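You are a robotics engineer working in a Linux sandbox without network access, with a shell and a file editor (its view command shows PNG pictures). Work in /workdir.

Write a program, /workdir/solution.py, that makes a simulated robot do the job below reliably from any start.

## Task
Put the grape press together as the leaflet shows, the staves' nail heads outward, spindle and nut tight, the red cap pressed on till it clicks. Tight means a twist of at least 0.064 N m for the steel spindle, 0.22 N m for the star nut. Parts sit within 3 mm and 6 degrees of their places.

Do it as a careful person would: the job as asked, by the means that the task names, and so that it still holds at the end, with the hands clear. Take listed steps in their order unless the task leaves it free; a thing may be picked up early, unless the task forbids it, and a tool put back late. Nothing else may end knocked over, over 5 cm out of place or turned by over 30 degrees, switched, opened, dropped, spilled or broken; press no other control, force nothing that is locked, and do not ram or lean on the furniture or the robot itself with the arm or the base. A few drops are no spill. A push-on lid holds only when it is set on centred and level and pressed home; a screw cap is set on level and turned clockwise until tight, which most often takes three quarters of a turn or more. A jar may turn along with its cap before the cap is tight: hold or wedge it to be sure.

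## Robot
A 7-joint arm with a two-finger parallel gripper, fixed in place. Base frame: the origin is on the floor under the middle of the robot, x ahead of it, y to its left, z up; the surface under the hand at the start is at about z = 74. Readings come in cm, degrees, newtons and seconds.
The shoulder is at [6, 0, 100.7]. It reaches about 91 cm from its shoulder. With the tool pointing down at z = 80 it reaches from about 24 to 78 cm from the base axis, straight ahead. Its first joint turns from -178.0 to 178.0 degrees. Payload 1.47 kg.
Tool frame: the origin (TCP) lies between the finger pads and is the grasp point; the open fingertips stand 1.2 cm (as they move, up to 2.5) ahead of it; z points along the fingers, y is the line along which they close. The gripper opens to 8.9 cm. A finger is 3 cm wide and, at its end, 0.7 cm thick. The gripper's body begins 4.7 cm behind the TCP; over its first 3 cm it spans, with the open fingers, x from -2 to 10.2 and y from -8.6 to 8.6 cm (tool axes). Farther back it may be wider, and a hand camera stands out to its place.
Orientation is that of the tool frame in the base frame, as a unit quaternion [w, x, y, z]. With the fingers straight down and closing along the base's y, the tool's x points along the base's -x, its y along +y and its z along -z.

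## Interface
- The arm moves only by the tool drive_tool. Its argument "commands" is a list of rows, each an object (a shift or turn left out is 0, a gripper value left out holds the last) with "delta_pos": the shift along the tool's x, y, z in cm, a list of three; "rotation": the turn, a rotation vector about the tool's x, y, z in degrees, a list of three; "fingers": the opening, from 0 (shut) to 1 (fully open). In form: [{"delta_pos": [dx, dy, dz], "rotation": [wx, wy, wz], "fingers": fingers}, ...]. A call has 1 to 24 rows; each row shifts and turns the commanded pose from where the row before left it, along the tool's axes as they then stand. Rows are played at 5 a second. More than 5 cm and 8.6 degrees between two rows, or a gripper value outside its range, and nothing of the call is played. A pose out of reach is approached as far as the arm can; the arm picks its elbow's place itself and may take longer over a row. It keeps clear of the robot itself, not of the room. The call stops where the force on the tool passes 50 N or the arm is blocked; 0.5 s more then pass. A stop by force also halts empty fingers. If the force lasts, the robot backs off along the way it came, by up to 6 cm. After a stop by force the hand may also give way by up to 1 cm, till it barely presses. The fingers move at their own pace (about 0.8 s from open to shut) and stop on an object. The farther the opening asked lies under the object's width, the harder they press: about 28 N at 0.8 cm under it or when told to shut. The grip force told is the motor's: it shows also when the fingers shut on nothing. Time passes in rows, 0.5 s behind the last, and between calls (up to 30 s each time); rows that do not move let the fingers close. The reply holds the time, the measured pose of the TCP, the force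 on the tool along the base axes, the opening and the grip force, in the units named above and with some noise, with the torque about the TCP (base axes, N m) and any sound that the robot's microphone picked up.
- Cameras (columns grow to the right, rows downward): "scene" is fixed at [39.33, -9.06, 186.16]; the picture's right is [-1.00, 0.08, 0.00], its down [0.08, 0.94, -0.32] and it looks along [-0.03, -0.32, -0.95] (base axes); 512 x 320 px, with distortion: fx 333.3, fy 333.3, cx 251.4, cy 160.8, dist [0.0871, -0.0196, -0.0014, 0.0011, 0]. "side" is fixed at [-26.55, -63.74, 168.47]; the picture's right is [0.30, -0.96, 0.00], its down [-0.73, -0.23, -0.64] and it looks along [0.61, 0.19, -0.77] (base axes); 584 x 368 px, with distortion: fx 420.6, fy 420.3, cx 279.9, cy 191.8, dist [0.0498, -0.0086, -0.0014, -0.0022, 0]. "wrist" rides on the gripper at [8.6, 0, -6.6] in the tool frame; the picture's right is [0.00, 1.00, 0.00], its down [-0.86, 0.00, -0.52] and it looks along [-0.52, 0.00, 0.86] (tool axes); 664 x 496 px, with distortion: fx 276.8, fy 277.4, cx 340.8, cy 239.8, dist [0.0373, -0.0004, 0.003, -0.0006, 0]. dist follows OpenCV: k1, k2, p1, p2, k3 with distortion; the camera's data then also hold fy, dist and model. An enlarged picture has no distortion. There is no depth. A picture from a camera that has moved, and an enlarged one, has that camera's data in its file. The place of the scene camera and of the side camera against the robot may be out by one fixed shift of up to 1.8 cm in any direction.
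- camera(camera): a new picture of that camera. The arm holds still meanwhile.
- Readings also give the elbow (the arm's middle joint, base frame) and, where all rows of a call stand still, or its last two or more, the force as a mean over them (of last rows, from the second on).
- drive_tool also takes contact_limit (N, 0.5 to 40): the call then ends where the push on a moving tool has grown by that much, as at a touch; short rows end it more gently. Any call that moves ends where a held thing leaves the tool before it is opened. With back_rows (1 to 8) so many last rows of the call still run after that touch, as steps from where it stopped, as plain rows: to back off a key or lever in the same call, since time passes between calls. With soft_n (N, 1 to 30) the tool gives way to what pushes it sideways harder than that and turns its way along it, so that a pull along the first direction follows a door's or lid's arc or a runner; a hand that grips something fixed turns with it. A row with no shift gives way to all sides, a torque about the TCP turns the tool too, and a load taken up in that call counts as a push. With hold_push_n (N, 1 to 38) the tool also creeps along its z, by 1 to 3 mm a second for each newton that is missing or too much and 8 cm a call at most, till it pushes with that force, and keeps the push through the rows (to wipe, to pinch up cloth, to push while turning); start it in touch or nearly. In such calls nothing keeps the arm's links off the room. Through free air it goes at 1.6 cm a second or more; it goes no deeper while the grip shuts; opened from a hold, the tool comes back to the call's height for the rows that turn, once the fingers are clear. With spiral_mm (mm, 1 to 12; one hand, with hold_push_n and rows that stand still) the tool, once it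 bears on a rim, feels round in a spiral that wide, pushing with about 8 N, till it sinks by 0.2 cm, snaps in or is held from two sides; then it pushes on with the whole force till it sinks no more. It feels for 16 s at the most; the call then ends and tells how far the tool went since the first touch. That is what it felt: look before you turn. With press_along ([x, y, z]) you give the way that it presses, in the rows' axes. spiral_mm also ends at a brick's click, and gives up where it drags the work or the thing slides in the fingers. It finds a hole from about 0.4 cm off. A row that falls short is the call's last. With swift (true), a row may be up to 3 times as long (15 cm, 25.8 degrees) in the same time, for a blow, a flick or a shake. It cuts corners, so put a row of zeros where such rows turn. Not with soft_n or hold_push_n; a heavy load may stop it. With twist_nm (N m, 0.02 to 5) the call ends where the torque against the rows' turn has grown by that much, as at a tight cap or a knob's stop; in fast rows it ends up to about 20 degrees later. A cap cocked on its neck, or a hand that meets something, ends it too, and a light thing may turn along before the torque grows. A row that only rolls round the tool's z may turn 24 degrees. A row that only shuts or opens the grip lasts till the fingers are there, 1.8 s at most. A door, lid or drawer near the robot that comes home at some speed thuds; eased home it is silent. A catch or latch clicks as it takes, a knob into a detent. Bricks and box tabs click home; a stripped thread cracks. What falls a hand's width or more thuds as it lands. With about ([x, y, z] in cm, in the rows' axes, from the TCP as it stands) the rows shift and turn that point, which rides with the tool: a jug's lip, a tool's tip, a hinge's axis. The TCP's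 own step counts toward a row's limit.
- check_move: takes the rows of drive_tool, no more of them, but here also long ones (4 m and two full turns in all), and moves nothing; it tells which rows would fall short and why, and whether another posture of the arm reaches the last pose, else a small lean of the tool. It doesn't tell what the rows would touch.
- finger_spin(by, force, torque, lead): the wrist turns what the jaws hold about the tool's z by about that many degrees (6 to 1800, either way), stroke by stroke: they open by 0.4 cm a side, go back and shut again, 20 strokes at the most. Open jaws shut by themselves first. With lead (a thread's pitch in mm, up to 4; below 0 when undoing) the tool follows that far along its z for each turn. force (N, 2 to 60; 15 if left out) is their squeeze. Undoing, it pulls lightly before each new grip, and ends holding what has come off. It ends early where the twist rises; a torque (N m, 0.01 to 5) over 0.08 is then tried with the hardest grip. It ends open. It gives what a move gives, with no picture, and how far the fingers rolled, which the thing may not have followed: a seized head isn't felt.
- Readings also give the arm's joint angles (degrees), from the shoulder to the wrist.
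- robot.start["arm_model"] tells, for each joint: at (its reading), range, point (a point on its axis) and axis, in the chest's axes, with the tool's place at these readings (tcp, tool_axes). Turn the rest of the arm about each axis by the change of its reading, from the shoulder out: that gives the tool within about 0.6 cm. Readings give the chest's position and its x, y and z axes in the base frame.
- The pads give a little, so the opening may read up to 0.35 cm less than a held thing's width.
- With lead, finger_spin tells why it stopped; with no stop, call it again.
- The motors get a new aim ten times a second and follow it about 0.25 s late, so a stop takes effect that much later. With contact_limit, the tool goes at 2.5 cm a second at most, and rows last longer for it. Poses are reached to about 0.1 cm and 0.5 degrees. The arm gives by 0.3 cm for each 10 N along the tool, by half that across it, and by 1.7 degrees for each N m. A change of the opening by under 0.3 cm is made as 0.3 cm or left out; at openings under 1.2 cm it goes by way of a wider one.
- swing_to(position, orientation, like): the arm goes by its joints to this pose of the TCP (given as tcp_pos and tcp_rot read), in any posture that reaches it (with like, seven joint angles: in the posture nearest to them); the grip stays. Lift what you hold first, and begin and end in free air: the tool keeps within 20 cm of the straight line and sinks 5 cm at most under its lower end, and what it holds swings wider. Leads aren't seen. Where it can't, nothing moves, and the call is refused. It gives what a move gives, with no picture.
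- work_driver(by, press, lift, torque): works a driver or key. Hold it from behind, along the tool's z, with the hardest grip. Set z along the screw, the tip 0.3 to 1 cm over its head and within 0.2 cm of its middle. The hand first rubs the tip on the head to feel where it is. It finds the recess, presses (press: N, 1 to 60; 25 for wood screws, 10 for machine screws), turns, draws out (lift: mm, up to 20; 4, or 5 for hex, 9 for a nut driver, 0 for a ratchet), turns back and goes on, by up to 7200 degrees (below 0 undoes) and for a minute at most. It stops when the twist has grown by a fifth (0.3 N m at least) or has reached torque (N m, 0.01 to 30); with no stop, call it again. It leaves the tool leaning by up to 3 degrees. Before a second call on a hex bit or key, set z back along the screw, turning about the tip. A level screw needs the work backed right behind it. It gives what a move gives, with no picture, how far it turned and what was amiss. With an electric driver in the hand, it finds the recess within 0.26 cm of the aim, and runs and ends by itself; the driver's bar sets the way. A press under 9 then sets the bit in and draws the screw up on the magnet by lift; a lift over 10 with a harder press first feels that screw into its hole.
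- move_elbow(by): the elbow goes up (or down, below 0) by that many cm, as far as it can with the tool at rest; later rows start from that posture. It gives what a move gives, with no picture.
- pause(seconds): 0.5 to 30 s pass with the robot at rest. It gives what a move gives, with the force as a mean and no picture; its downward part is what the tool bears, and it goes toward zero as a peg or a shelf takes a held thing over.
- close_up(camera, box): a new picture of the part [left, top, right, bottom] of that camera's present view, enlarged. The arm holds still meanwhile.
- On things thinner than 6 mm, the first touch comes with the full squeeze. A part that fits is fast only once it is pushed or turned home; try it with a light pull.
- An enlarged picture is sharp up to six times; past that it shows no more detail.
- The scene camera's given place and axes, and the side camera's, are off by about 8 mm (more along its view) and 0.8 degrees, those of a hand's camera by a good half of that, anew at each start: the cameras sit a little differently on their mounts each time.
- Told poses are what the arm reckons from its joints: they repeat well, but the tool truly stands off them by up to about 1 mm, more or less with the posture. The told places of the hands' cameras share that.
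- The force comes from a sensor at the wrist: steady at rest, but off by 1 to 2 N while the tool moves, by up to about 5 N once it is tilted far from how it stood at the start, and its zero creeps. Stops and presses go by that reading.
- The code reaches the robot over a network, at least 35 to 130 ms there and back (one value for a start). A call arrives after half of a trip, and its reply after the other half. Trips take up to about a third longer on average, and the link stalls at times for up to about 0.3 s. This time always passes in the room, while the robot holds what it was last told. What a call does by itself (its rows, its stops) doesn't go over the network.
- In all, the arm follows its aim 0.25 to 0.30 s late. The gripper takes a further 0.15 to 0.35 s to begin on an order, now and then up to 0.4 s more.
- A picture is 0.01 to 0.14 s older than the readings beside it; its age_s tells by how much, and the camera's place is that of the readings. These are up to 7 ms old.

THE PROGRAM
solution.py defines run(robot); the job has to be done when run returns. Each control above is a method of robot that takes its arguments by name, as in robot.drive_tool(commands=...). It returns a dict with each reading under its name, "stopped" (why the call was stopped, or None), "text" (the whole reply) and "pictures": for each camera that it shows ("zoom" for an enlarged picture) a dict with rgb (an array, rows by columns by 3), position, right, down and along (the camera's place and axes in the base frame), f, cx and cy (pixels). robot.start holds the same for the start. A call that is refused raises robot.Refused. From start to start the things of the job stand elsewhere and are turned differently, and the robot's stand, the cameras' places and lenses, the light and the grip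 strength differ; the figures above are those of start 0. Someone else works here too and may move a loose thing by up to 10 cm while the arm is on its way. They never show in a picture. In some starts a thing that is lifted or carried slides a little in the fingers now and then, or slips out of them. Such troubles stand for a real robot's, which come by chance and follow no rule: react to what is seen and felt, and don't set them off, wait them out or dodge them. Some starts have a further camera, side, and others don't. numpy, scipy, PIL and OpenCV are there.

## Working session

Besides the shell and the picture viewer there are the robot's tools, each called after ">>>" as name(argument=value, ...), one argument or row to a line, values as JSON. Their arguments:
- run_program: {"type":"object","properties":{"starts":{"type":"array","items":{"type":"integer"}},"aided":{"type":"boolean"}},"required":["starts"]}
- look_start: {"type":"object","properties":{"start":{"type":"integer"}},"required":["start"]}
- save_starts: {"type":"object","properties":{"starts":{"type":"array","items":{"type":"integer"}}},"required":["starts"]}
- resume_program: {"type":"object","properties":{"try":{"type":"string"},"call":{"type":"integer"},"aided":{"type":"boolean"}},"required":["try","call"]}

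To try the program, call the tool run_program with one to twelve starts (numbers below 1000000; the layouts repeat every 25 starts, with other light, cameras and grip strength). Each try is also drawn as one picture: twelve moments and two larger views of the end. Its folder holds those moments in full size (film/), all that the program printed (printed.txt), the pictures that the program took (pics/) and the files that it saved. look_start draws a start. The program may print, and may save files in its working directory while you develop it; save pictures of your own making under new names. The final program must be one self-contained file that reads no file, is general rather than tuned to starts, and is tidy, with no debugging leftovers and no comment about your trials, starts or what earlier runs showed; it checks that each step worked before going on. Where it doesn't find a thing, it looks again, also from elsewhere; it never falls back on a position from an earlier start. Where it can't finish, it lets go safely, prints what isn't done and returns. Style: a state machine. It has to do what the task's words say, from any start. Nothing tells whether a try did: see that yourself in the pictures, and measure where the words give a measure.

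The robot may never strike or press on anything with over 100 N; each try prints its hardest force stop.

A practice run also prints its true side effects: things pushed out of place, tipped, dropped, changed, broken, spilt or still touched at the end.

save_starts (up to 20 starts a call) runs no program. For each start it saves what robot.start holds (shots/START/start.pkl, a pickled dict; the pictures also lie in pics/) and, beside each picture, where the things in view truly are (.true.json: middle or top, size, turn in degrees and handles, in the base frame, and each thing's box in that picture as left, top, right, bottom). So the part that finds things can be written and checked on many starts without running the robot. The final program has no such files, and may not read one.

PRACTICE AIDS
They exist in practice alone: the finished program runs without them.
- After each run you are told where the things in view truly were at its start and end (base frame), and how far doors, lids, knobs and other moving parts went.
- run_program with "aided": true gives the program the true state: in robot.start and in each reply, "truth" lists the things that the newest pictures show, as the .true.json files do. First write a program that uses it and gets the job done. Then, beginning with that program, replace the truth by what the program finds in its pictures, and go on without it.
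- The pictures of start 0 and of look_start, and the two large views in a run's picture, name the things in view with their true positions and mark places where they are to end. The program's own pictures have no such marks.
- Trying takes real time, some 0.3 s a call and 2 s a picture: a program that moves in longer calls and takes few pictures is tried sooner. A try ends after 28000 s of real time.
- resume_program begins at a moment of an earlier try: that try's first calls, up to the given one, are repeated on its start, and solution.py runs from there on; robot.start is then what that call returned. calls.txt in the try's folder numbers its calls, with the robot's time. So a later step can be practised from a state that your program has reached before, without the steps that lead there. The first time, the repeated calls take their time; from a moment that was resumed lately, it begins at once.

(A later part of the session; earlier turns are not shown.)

```bash
cd /workdir/dev; sed -n 1,520p p8_job.py
```

```text
# ---------------------------------------------------------------- the job

TOUCH = 4.0
GIVE = 0.015
EASY_REACH = 61.0
PATIENCE = 5
NUT_TWIST = 0.32
PROBES = np.array([(0, 0), (0, 0), (0.14, 0), (-0.14, 0), (0, 0.14), (0, -0.14), (0.25, 0.1), (-0.25, 0.1)])
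STUBBY = (GRID, PLATE, NUT, CAP, SPOUT)
ANGULAR = (STAVE, BOARD, NUT, SPOUT)


def likes(kind, T):
    """The poses in which a thing looks the same; of a round thing on its side, those with a level x axis."""
    if kind.round and 10 < tilt_of(T) < 170:
        return [T @ turn(z=np.degrees(np.arctan2(-T[2, 0], T[2, 1]))) @ S for S in kind.same[::9]]
    return [T @ S for S in kind.same]


class Seat:
    """Where a kind of thing can go: poses in the frame of a base, or on the table.

    Lowered there, the thing can first touch `mouth` above, and is in once it is less than `play` above.
    The hand may let go up to `drop` above. A fastened thing ends `travel` lower. `swerve` is how far
    the thing keeps along its own x and y, low down and high up, to pass what is in its way.
    """

    def __init__(self, kind, base, places, mouth, play=0.3, drop=0.0, travel=0.0, swerve=((0, 0), (0, 0)), roll=0.0):
        self.kind, self.base, self.places, self.mouth, self.play = kind, base, places, mouth, play
        self.drop, self.travel, self.swerve, self.roll = drop, travel, swerve, roll

    @property
    def frame(self):
        return np.eye(4) if self.base is None else self.base.pose

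    def station(self, world, thing, grips):
        poses = [T for place in self.places for T in likes(self.kind, self.frame @ place)]
        lean = 70 if self.base is not world.pan else 25 if self.kind is SPINDLE else 46
        return Station(world, thing, poses, grips, self.drop, self.roll, lean)

    def holds(self, thing):
        """Whether a thing is in this seat, or on its thread."""
        _, angle, goal = self.kind.offset(thing.pose, self.frame @ self.places[0])
        x, y, z = thing.middle - apply(goal, self.kind.centre)
        return np.hypot(x, y) < 0.3 and -self.travel - 0.5 < z < 0.3 and (tilt_of(thing.pose) if self.travel else angle) < 5


def on_table(kind, places):
    """A seat on the bare table, where the first touch is the end of the way."""
    return Seat(kind, None, places, 0.5, play=2.0)


def leaflet_steps(world):
    """The seats on the press in the leaflet's order; of the staves and the boards, the farther ones first."""
    pan = world.pan

    def far_first(places):
        return sorted(places, key=lambda T: -world.chain.distance(pan.pose @ T @ shift(y=2)))

    return [Seat(SPINDLE, pan, [shift(z=6.95)], 0.1, travel=0.9, roll=-90),
            Seat(GRID, pan, [shift(z=7.0)], 14.25, drop=3.0),
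            *(Seat(STAVE, pan, [T], 1.6, drop=1.15)
              for T in far_first([turn(z=18 + 36 * k) @ flat(5.78, 0, 7.0, 90) for k in range(10)])),
            Seat(HOOP, pan, [shift(z=14.2)], 1.6),
            *(Seat(BOARD, pan, [T], 7.2, swerve=((0, 0.12), (0, -0.3))) for T in far_first([flat(0, 0, 8.6, 0), flat(0, 0, 8.6, 180)])),
            Seat(PLATE, pan, [shift(z=16.6)], 4.65),
            Seat(NUT, pan, [shift(z=18.63)], 2.62, travel=1.03, roll=-90),
            Seat(CAP, pan, [shift(z=20.37)], 0.88, travel=0.12),
            Seat(CUP, pan, [shift(15.97, 0, 1.08)], 0.6),
            Seat(SPOUT, pan, [shift(10.5, 0, 6.25)], 1.55, swerve=((0, 0), (0.6, 0)))]


class Job:
    """The state machine. Each state is a method that returns the next state, or None at the end."""

    def __init__(self, robot):
        self.arm = Arm(robot)
        self.world = World(self.arm.chain)
        self.eyes = Eyes(self.arm, self.world)
        scene = robot.start["pictures"]["scene"]
        eye, along = np.array(scene["position"]), np.array(scene["along"])
        self.bearing = self.arm.chain.polar(shift(*eye + along * (TABLE - eye[2]) / along[2]) @ DOWN)[0]
        self.views, self.steps, self.done, self.amiss, self.restart = [], None, [], [], self.survey
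        self.thing = self.seat = self.origin = self.plan = self.place = self.lost = self.examined = None
        self.aside, self.free_force = np.zeros(2), np.zeros(3)
        self.setbacks = self.tries = self.moves = 0

    def run(self):
        state = self.survey
        while state:
            try:
                state = state()
            except (Trouble, self.arm.robot.Refused) as trouble:
                state = self.troubled(state, trouble)

    # ---- getting to know the table

    def survey(self):
        """Finds the press and the leaflet."""
        arm, world = self.arm, self.world
        arm.line(shift(z=max(TABLE + 38 - arm.aim[2, 3], 0)) @ arm.aim)
        self.views = self.eyes.overview(self.bearing, ROUND_FAR + (ROUND_WIDE if self.setbacks else ()))
        world.outline = table_outline(self.views)
        pan = None if world.outline is None else self.eyes.search(world.pan, self.views)
        if pan is None:
            raise Trouble("the press is not to be seen")
        world.pan.put(flat(*pan[:2, 3], TABLE, yaw_of(pan)))
        world.leaflet.put(find_leaflet(self.views, world.pan.pose))
        return self.calibrate

    def calibrate(self):
        """Measures how the camera sits on the hand, by looking at the pan from all sides."""
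        arm, world = self.arm, self.world
        bearing, distance = arm.chain.polar(world.pan.pose @ DOWN)[:2]
        for back, height, lean, roll in ((3, 26.5, 0, 100), (5, 20, 12, 0), (3, 26.5, 0, -100)):
            self.eyes.travel(arm.chain.from_polar(bearing, min(distance, 60) - back, TABLE + height, lean, 0, roll))
            self.views.append(self.eyes.look())
        measured = calibrate(self.views, world.pan.pose)
        if measured is None:
            raise Trouble("the pictures of the pan do not agree")
        arm.mount = measured[0]
        world.pan.put(measured[1])
        for view in self.views:
            view.cam = view.tool @ arm.mount
            classify(view, self.eyes.tone)
        return self.identify

    def identify(self):
        """Finds the rack, the stand and the loose parts, the large ones first."""
        world, eyes = self.world, self.eyes
        self.views = self.views[:-3] + eyes.overview(self.bearing, ROUND_NEAR)
        world.outline = table_outline(self.views)
        world.leaflet.put(find_leaflet(self.views, world.pan.pose))
        for thing in [world.rack, *world.parts[1:4], world.stand, *world.parts[4:10]]:
            thing.put(eyes.search(thing, self.views, None if thing.kind is SPOUT else 1))
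            if thing is world.rack and thing.local is not None:
                for stave, slot in zip(world.parts[10:], SLOTS):
                    stave.put(thing.pose @ slot, thing)
            if thing is world.stand and thing.local is not None:
                world.parts[0].put(thing.pose @ shift(z=0.8), thing)
        if world.rack.local is None or world.stand.local is None:
            raise Trouble("the rack or the spindle's stand is not to be seen")
        self.steps, self.restart, self.setbacks = leaflet_steps(world), self.choose, 0
        return self.choose

    # ---- what to do next

    def choose(self):
        """Picks the next thing to move and its seat."""
        world = self.world
        if len(self.done) == len(self.steps):
            return self.review
        self.moves += 1
        if self.moves > 4 * PATIENCE or self.setbacks > PATIENCE:
            return self.let_go
        if self.lost:
            self.thing, self.lost.hint = self.lost, self.lost.middle
            return self.find
        if world.chain.distance(world.pan.pose) > EASY_REACH + 2.5 and not self.done:
            return self.make_room
        self.seat = self.steps[len(self.done)]
        spare = [thing for thing in world.parts if thing.kind is self.seat.kind and thing not in self.done]
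        self.thing = thing = min(spare, key=self.turn_of)
        if thing.local is None:
            return self.find
        return self.examine if thing.doubtful else self.resume if self.seat.holds(thing) else self.prepare

    def turn_of(self, thing):
        """Orders like parts: one that lies on the press, then those that gave least trouble, strays first."""
        world = self.world
        if thing.local is None:
            return 1, thing.failures, 0, 0
        on_press = np.linalg.norm((thing.middle - world.pan.pose[:3, 3])[:2]) < 9
        return not on_press, thing.failures, thing.base is not None, world.chain.distance(thing.pose)

    def resume(self):
        """Goes on with a thing that is already in its seat."""
        seat, thing = self.seat, self.thing
        goal = seat.frame @ seat.places[0]
        self.place = seat.places[0] @ turn(z=yaw_of(inv(goal) @ thing.pose) if thing.kind is NUT else 0)
        thing.put(shift(z=min(thing.pose[2, 3] - goal[2, 3], 0) * bool(seat.travel)) @ seat.frame @ self.place, seat.base)
        return self.fasten if seat.travel else self.check

    def make_room(self):
        """The press stands too far off: plans to slide it nearer, and first puts aside what is in its way."""
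        world, pan = self.world, self.world.pan.pose
        toward = flat(0, 0, 0, yaw_of(inv(pan)) + world.chain.polar(pan @ DOWN)[0] + 180)
        board, options = rect(-9.93, 19.74, -9.76, 9.76), []
        for aside in range(-40, 41, 10):
            ends = [shift(*apply(toward @ turn(z=aside), (length, 0, 0))) for length in np.arange(1, 16, 0.25)]
            end = next((T for T in ends if world.chain.distance(pan @ T) < EASY_REACH), ends[-1])
            hulls = [cv2.convexHull(np.float32(np.vstack([board, board + T[:2, 3]]))) for T in (np.eye(4), end)]

            def blocks(thing):
                P = apply(inv(pan) @ thing.pose, summits(thing.kind.dots, 0.8))[:, :2]
                now, then = (np.array([-cv2.pointPolygonTest(hull, p, True) for p in P.tolist()]) for hull in hulls)
                return (then < np.minimum(now - 0.1, 0.6 if thing is world.rack else 1.5)).any()

            blocking = [thing for thing in world.known(world.pan) if thing.base is None and blocks(thing)]
            if all(thing in world.parts for thing in blocking):
                options.append((4 * len(blocking) + np.linalg.norm(end[:2, 3]) + 50 * (end is ends[-1]), end, blocking))
        if not options:
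            raise Trouble("the press is out of reach and hemmed in")
        _, end, blocking = min(options, key=lambda option: option[0])
        if not blocking:
            self.thing, self.seat = world.pan, Seat(PAN, None, [pan @ end], 0)
            return self.prepare
        self.thing = blocking[0]
        if self.thing.doubtful:
            return self.examine
        swept = [apply(pan @ shift(*end[:3, 3] * u), PAN.dots) for u in (0.5, 1.0, 1.3)]
        spots = world.free_spots(self.thing, self.thing.kind.rests[0], self.thing.middle, swept)
        self.seat = on_table(self.thing.kind, [T for spot in spots for T in spot])
        return self.prepare

    def find(self):
        """Looks for a thing that is not where it was: near that place first, then over the whole table."""
        world, eyes, thing = self.world, self.eyes, self.thing
        self.arm.fingers(FULL_OPENING)
        for near, stops in ((thing.hint, None), (None, ROUND_FAR + ROUND_NEAR), (None, ROUND_WIDE)):
            if stops or near is not None:
                views = eyes.overview(self.bearing, stops) if stops else eyes.inspect(near, away=22)
                T = eyes.search(thing, views, None if thing in world.parts else 1, near)
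                if T is None and thing in world.parts:
                    search = eyes.searcher(thing, views)
                    T = eyes.make_out(thing, search, eyes.seeds(thing, search, near)[:3])
                if T is not None:
                    thing.put(T)
                    thing.doubtful, self.lost = thing in world.parts, None
                    return self.choose
        thing.barren = []
        raise Trouble(f"the {thing.kind.name} is not to be seen")

    def examine(self):
        """Makes out from near by how a thing lies."""
        eyes, thing, place = self.eyes, self.thing, self.thing.middle
        self.arm.fingers(FULL_OPENING)
        views = eyes.inspect(place, np.array([-80, 0, 80]) + (0, 35, -35)[self.setbacks % 3], 11)
        thing.put(eyes.make_out(thing, eyes.searcher(thing, views), [place]))
        thing.doubtful, self.examined = False, thing
        if thing.local is None:
            thing.hint, thing.barren = place, thing.barren + [place]
        return self.choose

    def prepare(self):
        """Chooses a grip; if none works both at the thing and at its seat, a place to set it down between."""
        world, thing, seat = self.world, self.thing, self.seat
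        grips = thing.kind.grips
        if not seat.places:
            raise Trouble("there is no free place on the table")
        source = Station(world, thing, likes(thing.kind, thing.pose), grips)
        self.plan = choose_grip(source, seat.station(world, thing, grips))
        if self.plan is None and thing is not world.pan:
            self.seat, self.plan = next(self.detours(source), (seat, None))
        if self.plan is None:
            raise Trouble(f"there is no way to grip the {thing.kind.name}")
        self.place, self.tries = inv(self.seat.frame) @ self.plan.target, 0
        self.arm.heard.clear()
        return self.approach

    def stopovers(self):
        """Seats in which the thing could wait: a free slot of the rack, the stand, or a free place on the table."""
        world, thing, kind = self.world, self.thing, self.thing.kind
        if kind is STAVE:
            P = world.points(thing, world.rack)[:, :2]
            free = [S for S in SLOTS if np.linalg.norm(P - (world.rack.pose @ S)[:2, 3], axis=1).min() > 2]
            for S in sorted(free, key=lambda S: world.chain.distance(world.rack.pose @ S)):
                yield Seat(kind, world.rack, [S, S @ turn(z=180)], 1.25)
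        if kind is SPINDLE:
            yield Seat(kind, world.stand, [shift(z=0.8)], 3.75)
        for rest in kind.rests[kind in (STAVE, SPINDLE):]:
            for spot in world.free_spots(thing, rest, thing.middle):
                yield on_table(kind, spot)

    def detours(self, source):
        """Stopovers with the plans to get there, those first from which the seat is the fewest moves away."""
        world, thing, kind = self.world, self.thing, self.thing.kind
        stops = {stop: None for stop in self.stopovers()}
        goals, reached = [self.seat.station(world, thing, kind.grips)], []
        while goals:
            linked = []
            for stop in [stop for stop in stops if stop not in reached]:
                stops[stop] = stops[stop] or stop.station(world, thing, kind.grips)
                onward = next(filter(None, (choose_grip(stops[stop], goal) for goal in goals)), None)
                if onward:
                    linked.append(stop)
                    plan = choose_grip(source, Station(world, thing, likes(kind, onward.source), kind.grips))
                    yield from [(stop, plan)] if plan else ()
            for stop in linked:
                plan = choose_grip(source, stops[stop])
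                yield from [(stop, plan)] if plan else ()
            goals, reached = [stops[stop] for stop in linked], reached + linked
        if kind in ANGULAR:
            loose = Station(world, thing, [thing.pose], loosened(kind.grips))
            for stop in [stop for stop in stops if stop.base is None]:
                plan = choose_grip(loose, stop.station(world, thing, loose.grips))
                yield from [(stop, plan)] if plan else ()

    # ---- taking a thing

    def approach(self):
        """Hovers over the thing and makes sure of its pose."""
        arm, world, eyes, thing, plan = self.arm, self.world, self.eyes, self.thing, self.plan
        arm.fingers(plan.opening)
        eyes.travel(world.hover(plan.take, plan.opening))
        views, before = [eyes.look()], thing.pose
        base = thing if thing is world.pan else thing.base
        if base and not eyes.follow(base, views):
            self.lost = base
            return self.choose
        if thing is not world.pan:
            sure = base or thing is self.examined
            sigma = (0.15, 0.15, 0.03, 1.5, 1.5, 1.5) if sure else (0.5, 0.5, 0.03, 0.2, 0.2, 4)
            T, share = eyes.refit(thing, views, sigma, FINE if sure else WIDE + FINE[-1:])
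            if share < (0.6 if base is world.rack else 0.35):
                thing.hint, thing.doubtful = thing.middle, True
                if base is not world.rack:
                    thing.put(None)
                return self.choose
            thing.put(T, base)
        gap, angle, _ = thing.kind.offset(thing.pose, before)
        if gap > 0.6 or angle > 8:
            return self.choose
        plan.source = thing.kind.offset(plan.source, thing.pose)[2]
        plan.take = plan.source @ plan.grip
        return self.grasp

    def grasp(self):
        """Goes down gently, shuts the fingers and checks that they hold the right width."""
        arm, world, thing, plan = self.arm, self.world, self.thing, self.plan
        self.eyes.travel(shift(z=max(world.lift(plan.take, plan.opening, world.points()), 2.0)) @ plan.take)
        stopped = arm.line(plan.take, step=0.6, contact_limit=TOUCH)
        if stopped and arm.tool[2, 3] > plan.take[2, 3] + 0.25:
            raise Trouble(f"the fingers met something on their way to the {thing.kind.name}")
        arm.fingers(0 if plan.loose else plan.width - (0.35 if thing.kind is CUP else 1.0))
        if not plan.least < arm.width < plan.width + 0.35:
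            arm.fingers(plan.opening)
            raise Trouble(f"the fingers missed the {thing.kind.name}")
        if thing is world.pan:
            return self.slide
        slip = (inv(arm.tool) @ plan.take)[:3, 3] * (1, 0, 1)
        arm.load = thing.kind, shift(*slip) @ inv(plan.grip)
        self.origin = Seat(thing.kind, thing.base, [inv(thing.base.pose) @ plan.source if thing.base else plan.source], 1.25)
        thing.put(None)
        self.examined = None
        if arm.line(shift(z=2) @ arm.aim, step=0.7, contact_limit=15):
            raise Trouble(f"the {thing.kind.name} is caught")
        return self.carry

    def slide(self):
        """Draws the press nearer by its rim."""
        arm, pan, plan = self.arm, self.world.pan, self.plan
        start = arm.tool
        arm.line(shift(*plan.leave[:2, 3] - plan.take[:2, 3]) @ arm.aim, step=0.5, contact_limit=38)
        arm.line(arm.tool)
        arm.fingers(plan.release)
        pan.put(shift(*arm.tool[:2, 3] - start[:2, 3]) @ pan.pose)
        arm.line(shift(z=4) @ arm.aim)
        arm.fingers(FULL_OPENING)
        if not self.eyes.follow(pan, self.eyes.inspect(pan.middle, (0,), 20), (1, 1, 0.03, 0.05, 0.05, 5)):
            self.lost = pan
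        self.moves = 0
        return self.choose

    # ---- putting it in its seat

    def seated_tool(self):
        """The tool's pose when the load is in its seat."""
        return self.seat.frame @ self.place @ inv(self.arm.load[1])

    def carry(self):
        """Brings the load over its seat, and measures both it and the seat in one picture."""
        arm, world, eyes, seat = self.arm, self.world, self.eyes, self.seat
        leave = self.seated_tool()
        eyes.travel(shift(z=max(world.lift(leave, arm.width, world.points(), arm.load), seat.mouth + 2)) @ leave)
        view = eyes.look()
        if arm.width < self.plan.least:
            arm.load = None
            raise Dropped("it is no longer between the fingers")
        local = eyes.held(view)
        if local is not None:
            arm.load = seat.kind, local
        if seat.base and not eyes.follow(seat.base, [view]):
            self.lost = seat.base
            raise Trouble(f"the {seat.base.kind.name} is not where it was")
        self.free_force = arm.force
        self.aside = (seat.frame @ self.place)[:2, :2] @ PROBES[self.tries] * (seat.base is not None)
        return self.lower

    def lower(self):
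        """Lowers the load, slowly where it enters and where it comes to rest, and gives way to what guides it."""
        arm, seat = self.arm, self.seat
        leave = self.seated_tool()
        short = min(rise(leave, hand_boxes(self.plan.release), self.world.points(), 0.1), seat.drop)
        end = short if short > 0.05 else -0.25
        low, high = np.array(seat.swerve) @ (seat.frame @ self.place)[:2, :2].T

        def at(height):
            return shift(*self.aside + low + (high - low) * ramp(height, 2.6, 5.5), height) @ leave

        heights = [arm.aim[2, 3] - leave[2, 3]]
        while heights[-1] > end:
            careful = -0.7 < heights[-1] - seat.mouth < 0.9 or heights[-1] < end + 0.8
            heights.append(max(heights[-1] - (0.17 if careful else 0.5), end))
        arm.line(at(heights[0]), step=1.0)
        stopped = arm.follow([at(height) for height in heights[1:]], contact_limit=TOUCH)
        reached = arm.tool[2, 3] - leave[2, 3]
        if not stopped or reached < short + seat.play:
            return self.start_thread if seat.kind is SPINDLE and seat.travel else self.release
        if reached < min(heights[0], seat.mouth) - 0.15:
            self.aside += (arm.tool - at(reached))[:2, 3] + GIVE * (arm.force - self.free_force)[:2]
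            return self.lower
        return self.feel

    def feel(self):
        """The load bears on something: feels for the hole with a stubby thing, or looks again and tries a little aside."""
        arm, seat = self.arm, self.seat
        leave = self.seated_tool()
        self.tries += 1
        if self.tries == len(PROBES):
            raise Trouble(f"the {seat.kind.name} does not go in")
        if seat.kind in STUBBY and seat.base and self.tries % 2 and arm.tool[2, 3] - leave[2, 3] < seat.mouth + 0.5:
            arm.rest(3, hold_push_n=8, spiral_mm=4, press_along=(-arm.aim[2, :3]).tolist())
            if arm.tool[2, 3] - leave[2, 3] < seat.mouth - 0.3:
                self.aside = (arm.tool - leave)[:2, 3]
                return self.lower
        arm.line(shift(z=1) @ arm.aim, step=0.5)
        return self.carry

    def release(self):
        arm, seat = self.arm, self.seat
        arm.load = None
        self.thing.put(seat.frame @ self.place, seat.base)
        arm.fingers(self.plan.release)
        return self.fasten if seat.travel else self.check

    def check(self):
        """Backs off and sees whether the thing sits in its seat."""
        arm, world, eyes, thing, seat = self.arm, self.world, self.eyes, self.thing, self.seat
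        thing.put(shift(z=-seat.travel) @ seat.frame @ self.place, seat.base)
        arm.line(shift(z=max(world.lift(arm.aim, arm.width, world.points()), 5)) @ arm.aim, step=1.5)
        if seat not in self.steps:
            thing.doubtful = True
            return self.choose
        if not self.sits(thing, [eyes.look()]) and not self.sits(thing, eyes.inspect(thing.middle)):
            raise Trouble(f"the {thing.kind.name} does not sit in its place")
        self.done.append(thing)
        self.setbacks = self.moves = 0
        return self.choose

    def sits(self, thing, views):
        """Whether the pictures show a thing where it is taken to be."""
        if thing.base and not self.eyes.follow(thing.base, views):
            return False
        T, share = self.eyes.refit(thing, views, (0.08, 0.08, 0.4, 2, 2, 2), (0.5, 0.35) + FINE, frame=thing.pose)
        x, y, z = apply(T, thing.kind.centre) - thing.middle
        return share > 0.35 and np.hypot(x, y) < 0.3 and -0.5 < z < 0.33 and thing.kind.offset(T, thing.pose)[1] < 5

    # ---- fastening

    def fasten(self):
        return {SPINDLE: self.screw_spindle, NUT: self.screw_nut, CAP: self.press_cap}[self.seat.kind]

    def way_left(self):
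        """How much farther the thing has to go down until it is fast."""
        return (self.thing.pose - self.seat.frame @ self.place)[2, 3] + self.seat.travel

    def start_thread(self):
        """Turns the spindle into the first of its thread, and tries it with a light pull."""
        arm = self.arm
        axis = shift(*apply(arm.tool @ arm.load[1], (0, 0, 0)))
        start = shift(z=-0.1) @ arm.aim
        sweep = 200 if tilt_of(arm.aim) > 172 and arm.joints[6] < -55 else 90
        arm.follow([axis @ turn(z=-a) @ inv(axis) @ start for a in np.arange(0, sweep + 1, 7.5)], twist_nm=0.3)
        bearing = arm.aim
        arm.line(shift(z=0.2) @ bearing)
        if not arm.line(shift(z=1.1) @ bearing, step=0.12, contact_limit=5):
            return self.feel
        arm.line(bearing)
        return self.release

    def stroke(self, width, sink, twist):
        """Rolls back with open fingers, grips and turns three quarters. True if the twist ended it."""
        arm = self.arm
        arm.fingers(width + 1.1)
        arm.roll(-90 * np.floor((arm.chain.polar(arm.aim)[5] + 150) / 90))
        arm.raise_elbow()
        arm.fingers(width - 1.0)
        arm.rest(2)
        arm.line(shift(*GIVE * arm.force[:2]) @ arm.aim)
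        by = 150 - arm.chain.polar(arm.aim)[5]
        return arm.roll(by, sink=sink * by / 360, twist_nm=twist) is not None

    def upright_over(self, local, width):
        """Brings the open hand, pointing straight down, to a pose in the frame of the thing."""
        arm = self.arm
        goal = self.thing.pose @ local @ DOWN @ shift(z=-tip(width))
        rolls = [goal @ turn(z=a) for a in range(0, 360, 90)]
        goal = min(rolls, key=lambda T: abs(arm.chain.polar(T)[5] - arm.chain.polar(arm.aim)[5]))
        if tilt_of(arm.aim) < 178 or np.linalg.norm((goal - arm.aim)[:3, 3]) > 1.5:
            self.eyes.travel(shift(z=5) @ goal)
            if arm.line(goal, step=0.7, contact_limit=TOUCH):
                raise Trouble(f"the fingers met the {self.thing.kind.name}")

    def screw_spindle(self):
        arm = self.arm
        self.upright_over(shift(z=10.7), 1.2)
        home = arm.aim[2, 3] - self.way_left()
        for _ in range(12):
            twisted = self.stroke(1.2, 0.15, 0.07)
            if arm.aim[2, 3] < home + (0.3 if twisted else -0.1):
                break
        arm.fingers(2.4)
        arm.roll(-arm.chain.polar(arm.aim)[5])
        for _ in range(4):
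            stopped = arm.read(arm.robot.finger_spin(by=720, force=20, torque=0.1, lead=1.5))
            arm.aim = arm.tool
            if stopped and "torque asked" in stopped:
```

```bash
cd /workdir/dev; sed -n 520,640p p8_job.py; cat p7_eyes.py
```

```text
            if stopped and "torque asked" in stopped:
                return self.check
        raise Trouble("the spindle does not come tight")

    def screw_nut(self):
        arm = self.arm
        self.upright_over(shift(z=0.55), 5.4)
        lowest = arm.aim[2, 3] - self.way_left() - 0.1
        for _ in range(20):
            if self.stroke(5.4, 0.175 if arm.aim[2, 3] > lowest else 0, 0.13) and self.tighten():
                self.place = self.place @ turn(z=wrap(yaw_of(inv(self.thing.pose) @ arm.tool @ DOWN), 90))
                arm.fingers(6.5)
                return self.check
        raise Trouble("the star nut does not come tight")

    def tighten(self):
        """Turns the nut in small steps and reads the twist at rest. True once that is well over what is asked."""
        arm = self.arm
        arm.fingers(6.5)
        arm.roll(-90 * np.round(arm.chain.polar(arm.aim)[5] / 90))
        arm.rest(2)
        free = arm.twist
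        arm.fingers(4.4)
        for step in range(40):
            arm.roll(2)
            twist = abs(arm.twist - free)
            if step >= 2 and twist > NUT_TWIST:
                return True
            if step >= 20 and twist < 0.06:
                break
        return False

    def press_cap(self):
        """Presses the cap with the shut fingertips, a little harder each time, until it clicks."""
        arm = self.arm
        self.eyes.travel(shift(z=3) @ arm.aim)
        arm.fingers(0)
        top = shift(*apply(self.thing.pose, (0, 0, 1.8))) @ turn(z=yaw_of(arm.aim @ DOWN)) @ DOWN @ shift(z=-tip(0))
        self.eyes.travel(shift(z=1.5) @ top)
        arm.line(shift(z=-0.2) @ top, step=0.17, contact_limit=TOUCH)
        for _ in range(18):
            clicked = any("snap" in sound or "click" in sound for sound in arm.heard)
            if clicked or arm.force[2] > 46:
                break
            arm.line(shift(*GIVE * arm.force[:2], -0.12) @ arm.aim)
        arm.line(shift(z=2) @ arm.aim, step=0.5)
        arm.fingers(4)
        if not clicked:
            raise Trouble("the cap did not click")
        return self.check

    # ---- trouble, and the end

    def troubled(self, state, trouble):
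        print(f"Trouble in '{state.__name__}': {trouble}")
        self.setbacks += 1
        if self.thing in self.world.parts and self.thing not in self.done:
            self.thing.doubtful, self.thing.failures = True, self.thing.failures + 1
        if state in (self.let_go, self.park):
            return self.park if state == self.let_go else self.report
        if self.setbacks > PATIENCE + 2:
            return self.let_go
        return self.trace_drop if isinstance(trouble, Dropped) else self.recover

    def recover(self):
        """Gets clear, and has a thing in the hand put back where it came from."""
        arm = self.arm
        if not arm.load and arm.reply["grip_force"] > 3:
            arm.fingers(arm.width + 1.2)
        arm.line(shift(z=3) @ arm.tool, step=1.0)
        if arm.load:
            self.seat, self.place, self.tries = self.origin, self.origin.places[0], 0
            self.plan.release = self.plan.opening
            return self.carry
        return self.let_go if self.setbacks > PATIENCE else self.restart

    def trace_drop(self):
        """A thing has left the hand: sees whether it fell into its seat or back into its old place."""
        arm, thing = self.arm, self.thing
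        thing.hint, thing.barren = arm.tool[:3, 3] * (1, 1, 0) + (0, 0, TABLE), []
        arm.line(shift(z=3) @ arm.tool, step=1.0)
        arm.fingers(self.plan.opening)
        for seat, place in ((self.seat, self.place), (self.origin, self.origin.places[0])):
            thing.put(seat.frame @ place, seat.base)
            if np.linalg.norm((thing.middle - thing.hint)[:2]) < 9 and self.sits(thing, self.eyes.inspect(thing.middle)):
                return self.release if seat is self.seat else self.choose
        thing.put(None)
        return self.choose

    def review(self):
        """A last look at the parts that show on the finished press."""
        views = self.eyes.inspect(apply(self.world.pan.pose, (5, 0, 12)), (-80, 0, 80), 18)
        self.amiss = [thing for thing in self.done if thing.kind in (STAVE, HOOP, CAP, CUP, SPOUT) and not self.sits(thing, views)]
        return self.park

    def let_go(self):
        """Gives up. A thing in the hand is first lowered till it stands on what is under it."""
        arm = self.arm
        if arm.load:
            depth = apply(arm.tool @ arm.load[1], arm.load[0].dots)[:, 2].min() - TABLE + 0.3
            arm.line(shift(z=-depth) @ arm.aim, step=0.4, contact_limit=TOUCH)
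            arm.load = None
            arm.fingers(arm.width + 1.2)
            arm.line(shift(z=8) @ arm.aim, step=1.0)
        return self.park

    def park(self):
        arm = self.arm
        self.eyes.travel(arm.chain.from_polar(self.bearing, 45, TABLE + 36))
        return self.report

    def report(self):
        missing = [seat.kind.name for seat in self.steps[len(self.done):]] if self.steps else ["all of it"]
        missing += [f"{thing.kind.name} (not seen in its place at the end)" for thing in self.amiss]
        print("Not done: " + ", ".join(missing) if missing else "The press is put together.")


def run(robot):
    Job(robot).run()


# ---------------------------------------------------------------- keeping the world in step with the pictures

ROUND_FAR = ((0, 55), (-28, 55), (28, 55))
ROUND_NEAR = ((22, 40), (-22, 40))
ROUND_WIDE = ((-55, 50), (55, 50))


class Eyes:
    """Moves the wrist camera about, and finds and follows things in its pictures."""

    def __init__(self, arm, world):
        self.arm, self.world, self.tone = arm, world, None

    def travel(self, goal):
        """Goes to a tool pose over everything that is in the way."""
        arm = self.arm
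        stopped = arm.line(*self.world.route(arm.aim, goal, arm.width, arm.load))
        if stopped:
            raise Trouble(f"the arm did not get through ({stopped})")
        arm.raise_elbow()

    def look(self):
        return classify(self.arm.picture(), self.tone)

    def overview(self, bearing, stops):
        """Pictures of the table from high up, at bearings and distances round the shoulder."""
        views = []
        for aside, distance in stops:
            self.travel(self.arm.chain.from_polar(bearing + aside, distance, TABLE + 38, 31))
            views.append(self.arm.picture())
        if self.tone is None:
            self.tone = table_tone(views)
        return [classify(view, self.tone) for view in views]

    def inspect(self, point, rolls=(-75, 75), away=13.0):
        """Pictures of a place from several sides."""
        views = []
        for roll in sorted(rolls, key=lambda r: abs(r - self.arm.joints[6])):
            self.travel(self.world.vantage(point, roll, self.arm.width, away))
            views.append(self.look())
        return views

    def covers(self, kind, T, *skip):
        load = self.arm.load
        return self.world.covers(kind, T, *skip) + ([(load[0].mesh, self.arm.tool @ load[1])] if load else [])

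    def shape(self, thing):
        """The kind to search for: the rack is known by the staves that stand in it."""
        if thing is self.world.rack:
            return rack_kind(SLOTS if thing.local is None else [stave.local for stave in self.world.riders(thing)])
        return thing.kind

    def seeds(self, thing, search, near=None):
        """Places on the table where the pictures show a thing's colour and no known thing accounts for it."""
        kind = search.kind
        return [p for p in search.seeds(TABLE + min(apply(kind.rests[0], kind.centre)[2], 4))
                if self.world.on_table(p) > 0.5 and (near is None or np.linalg.norm((p - near)[:2]) < 14)
                and all(np.linalg.norm((p - q)[:2]) > 3 for q in thing.barren)]

    def searcher(self, thing, views):
        others = self.world.known(thing, *self.world.riders(thing))
        return Search(self.shape(thing), views, [(other.kind, other.pose) for other in others])

    def search(self, thing, views, ways=1, near=None):
        """The pose that the pictures bear out best, among the first ways in which the thing can lie, or None."""
        world, search = self.world, self.searcher(thing, views)
        kind, best = search.kind, (0.75, None)
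        found = [f for p in self.seeds(thing, search, near)[:6] for f in search.around(
            (p[0], p[1], world.level(p) if thing in world.parts else TABLE), kind.rests[:ways], 0.7 * kind.radius + 1)]
        for score, T in sorted(found, key=lambda f: -f[0])[:2 + len(kind.rests[:ways])]:
            shown = [view for view, _ in search.best_views(apply(T, kind.centre))]
            covers = self.covers(kind, T, thing, *world.riders(thing))
            T, share = fit_pose(kind.mesh, T, shown, (1, 1, 0.05, 0.1, 0.1, 5), WIDE, covers)
            if score > 0.2 and score + share > best[0]:
                best = score + share, T
        return best[1]

    def make_out(self, thing, search, places):
        """The pose of a part that may lie at any slant near one of the places; None if no pose is borne out."""
        kind, world, random = thing.kind, self.world, np.random.default_rng(0)
        fellows = [other.middle for other in world.known(thing) if other.kind is kind]

        def rate(T, bonus=0.0):
            views = [view for view, _ in search.best_views(apply(T, kind.centre))]
            covers = self.covers(kind, T, thing)
            T, share = fit_pose(kind.mesh, T, views, (0.6, 0.6, 0.5, 10, 10, 10), (0.9, 0.7) + WIDE + FINE[-1:], covers)
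            taken = any(np.linalg.norm(apply(T, kind.centre) - p) < 1 for p in fellows)
            sunk = max(TABLE - 0.2 - apply(T, kind.mesh.V)[:, 2].min(), 0)
            colour = search.match([T], 0)[0][0]
            return share + 0.4 * colour + 0.15 * nail_score(kind, T, views, covers) + bonus - taken - 0.3 * sunk, T

        rated = [] if thing.local is None else [rate(thing.pose, 0.12 if thing.base else 0.0)]
        for p in places:
            rated += [rate(T) for _, T in search.around((p[0], p[1], world.level(p)), kind.rests, 3.0)[:6]]
            rated += [rate(T) for T in search.anyhow(p, 4.5, world.points(thing), 24)]
        middle = shift(*kind.bounds.reshape(3, 2).mean(1))
        for size in (1.0, 1.0, 0.6, 0.4):
            for T in leaders(kind, rated, 3):
                jolts = [nudge(size * random.normal(0, (0.5, 0.5, 0.5, 14, 14, 14))) for _ in range(5)]
                rated += [rate(T @ middle @ J @ inv(middle)) for J in jolts + [turn(x=180), turn(y=180), turn(z=180)]]
        merit, T = max(rated, key=lambda f: f[0], default=(0, None))
        return T if merit > 0.85 else None

    def refit(self, thing, views, sigma, reaches, T=None, frame=None):
        """A thing's pose after fitting it to the pictures, and whether they really show it there."""
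        T, kind = thing.pose if T is None else T, thing.kind
        covers = self.covers(kind, T, thing)
        T, share = fit_pose(kind.mesh, T, views, sigma, reaches, covers, frame)
        colour = max(colour_share(kind, T, view, covers) for view in views)
        return T, share if colour > 0.25 or share > 0.7 else 0.0

    def follow(self, base, views, sigma=(0.5, 0.5, 0.03, 0.05, 0.05, 2)):
        """Refits the pan, the rack or the stand with what stands firmly in it. False if it is not there."""
        riders = [thing for thing in self.world.riders(base) if base is not self.world.pan or thing.kind is SPINDLE]
        mesh = base.kind.mesh.joined([(thing.kind.mesh, thing.local) for thing in riders])
        covers = self.covers(base.kind, base.pose, base, *riders)
        for reaches in (FINE, WIDE + FINE[-1:]):
            T, share = fit_pose(mesh, base.pose, views, sigma, reaches, covers, base.pose)
            if share > (0.62 if reaches is FINE else 0.45):
                base.put(flat(*T[:2, 3], TABLE, yaw_of(T)))
                return True
        return False

    def held(self, view):
        """Where the load is in the hand, allowing for a slide or a swing between the pads; None if it is not seen."""
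        kind, local = self.arm.load
        pads = view.tool @ shift(z=tip(self.arm.width) - 0.6)
        sigma = (0.25, 0.03, 0.1, 0.7, 3, 0.7)
        T, share = fit_pose(kind.mesh, view.tool @ local, [view], sigma, FINE, frame=pads)
        if share < 0.55:
            down, best = -pads[2, :3], share
            for slide, swing in ((0, 0), (0.4, 0), (0.8, 0), (0, 10), (0, -10), (0, 22), (0, -22)):
                frame = pads @ shift(*slide * down * (1, 0, 1)) @ turn(y=swing)
                U, other = fit_pose(kind.mesh, frame @ inv(pads) @ view.tool @ local, [view],
                                    (0.4, 0.03, 0.3, 1, 6, 1), WIDE + FINE[-1:], frame=frame)
                merit = other - 0.12 - 0.05 * slide - 0.002 * abs(swing)
                if merit > best:
                    T, share, best = U, other, merit
        return inv(view.tool) @ T if share > 0.25 else None
```

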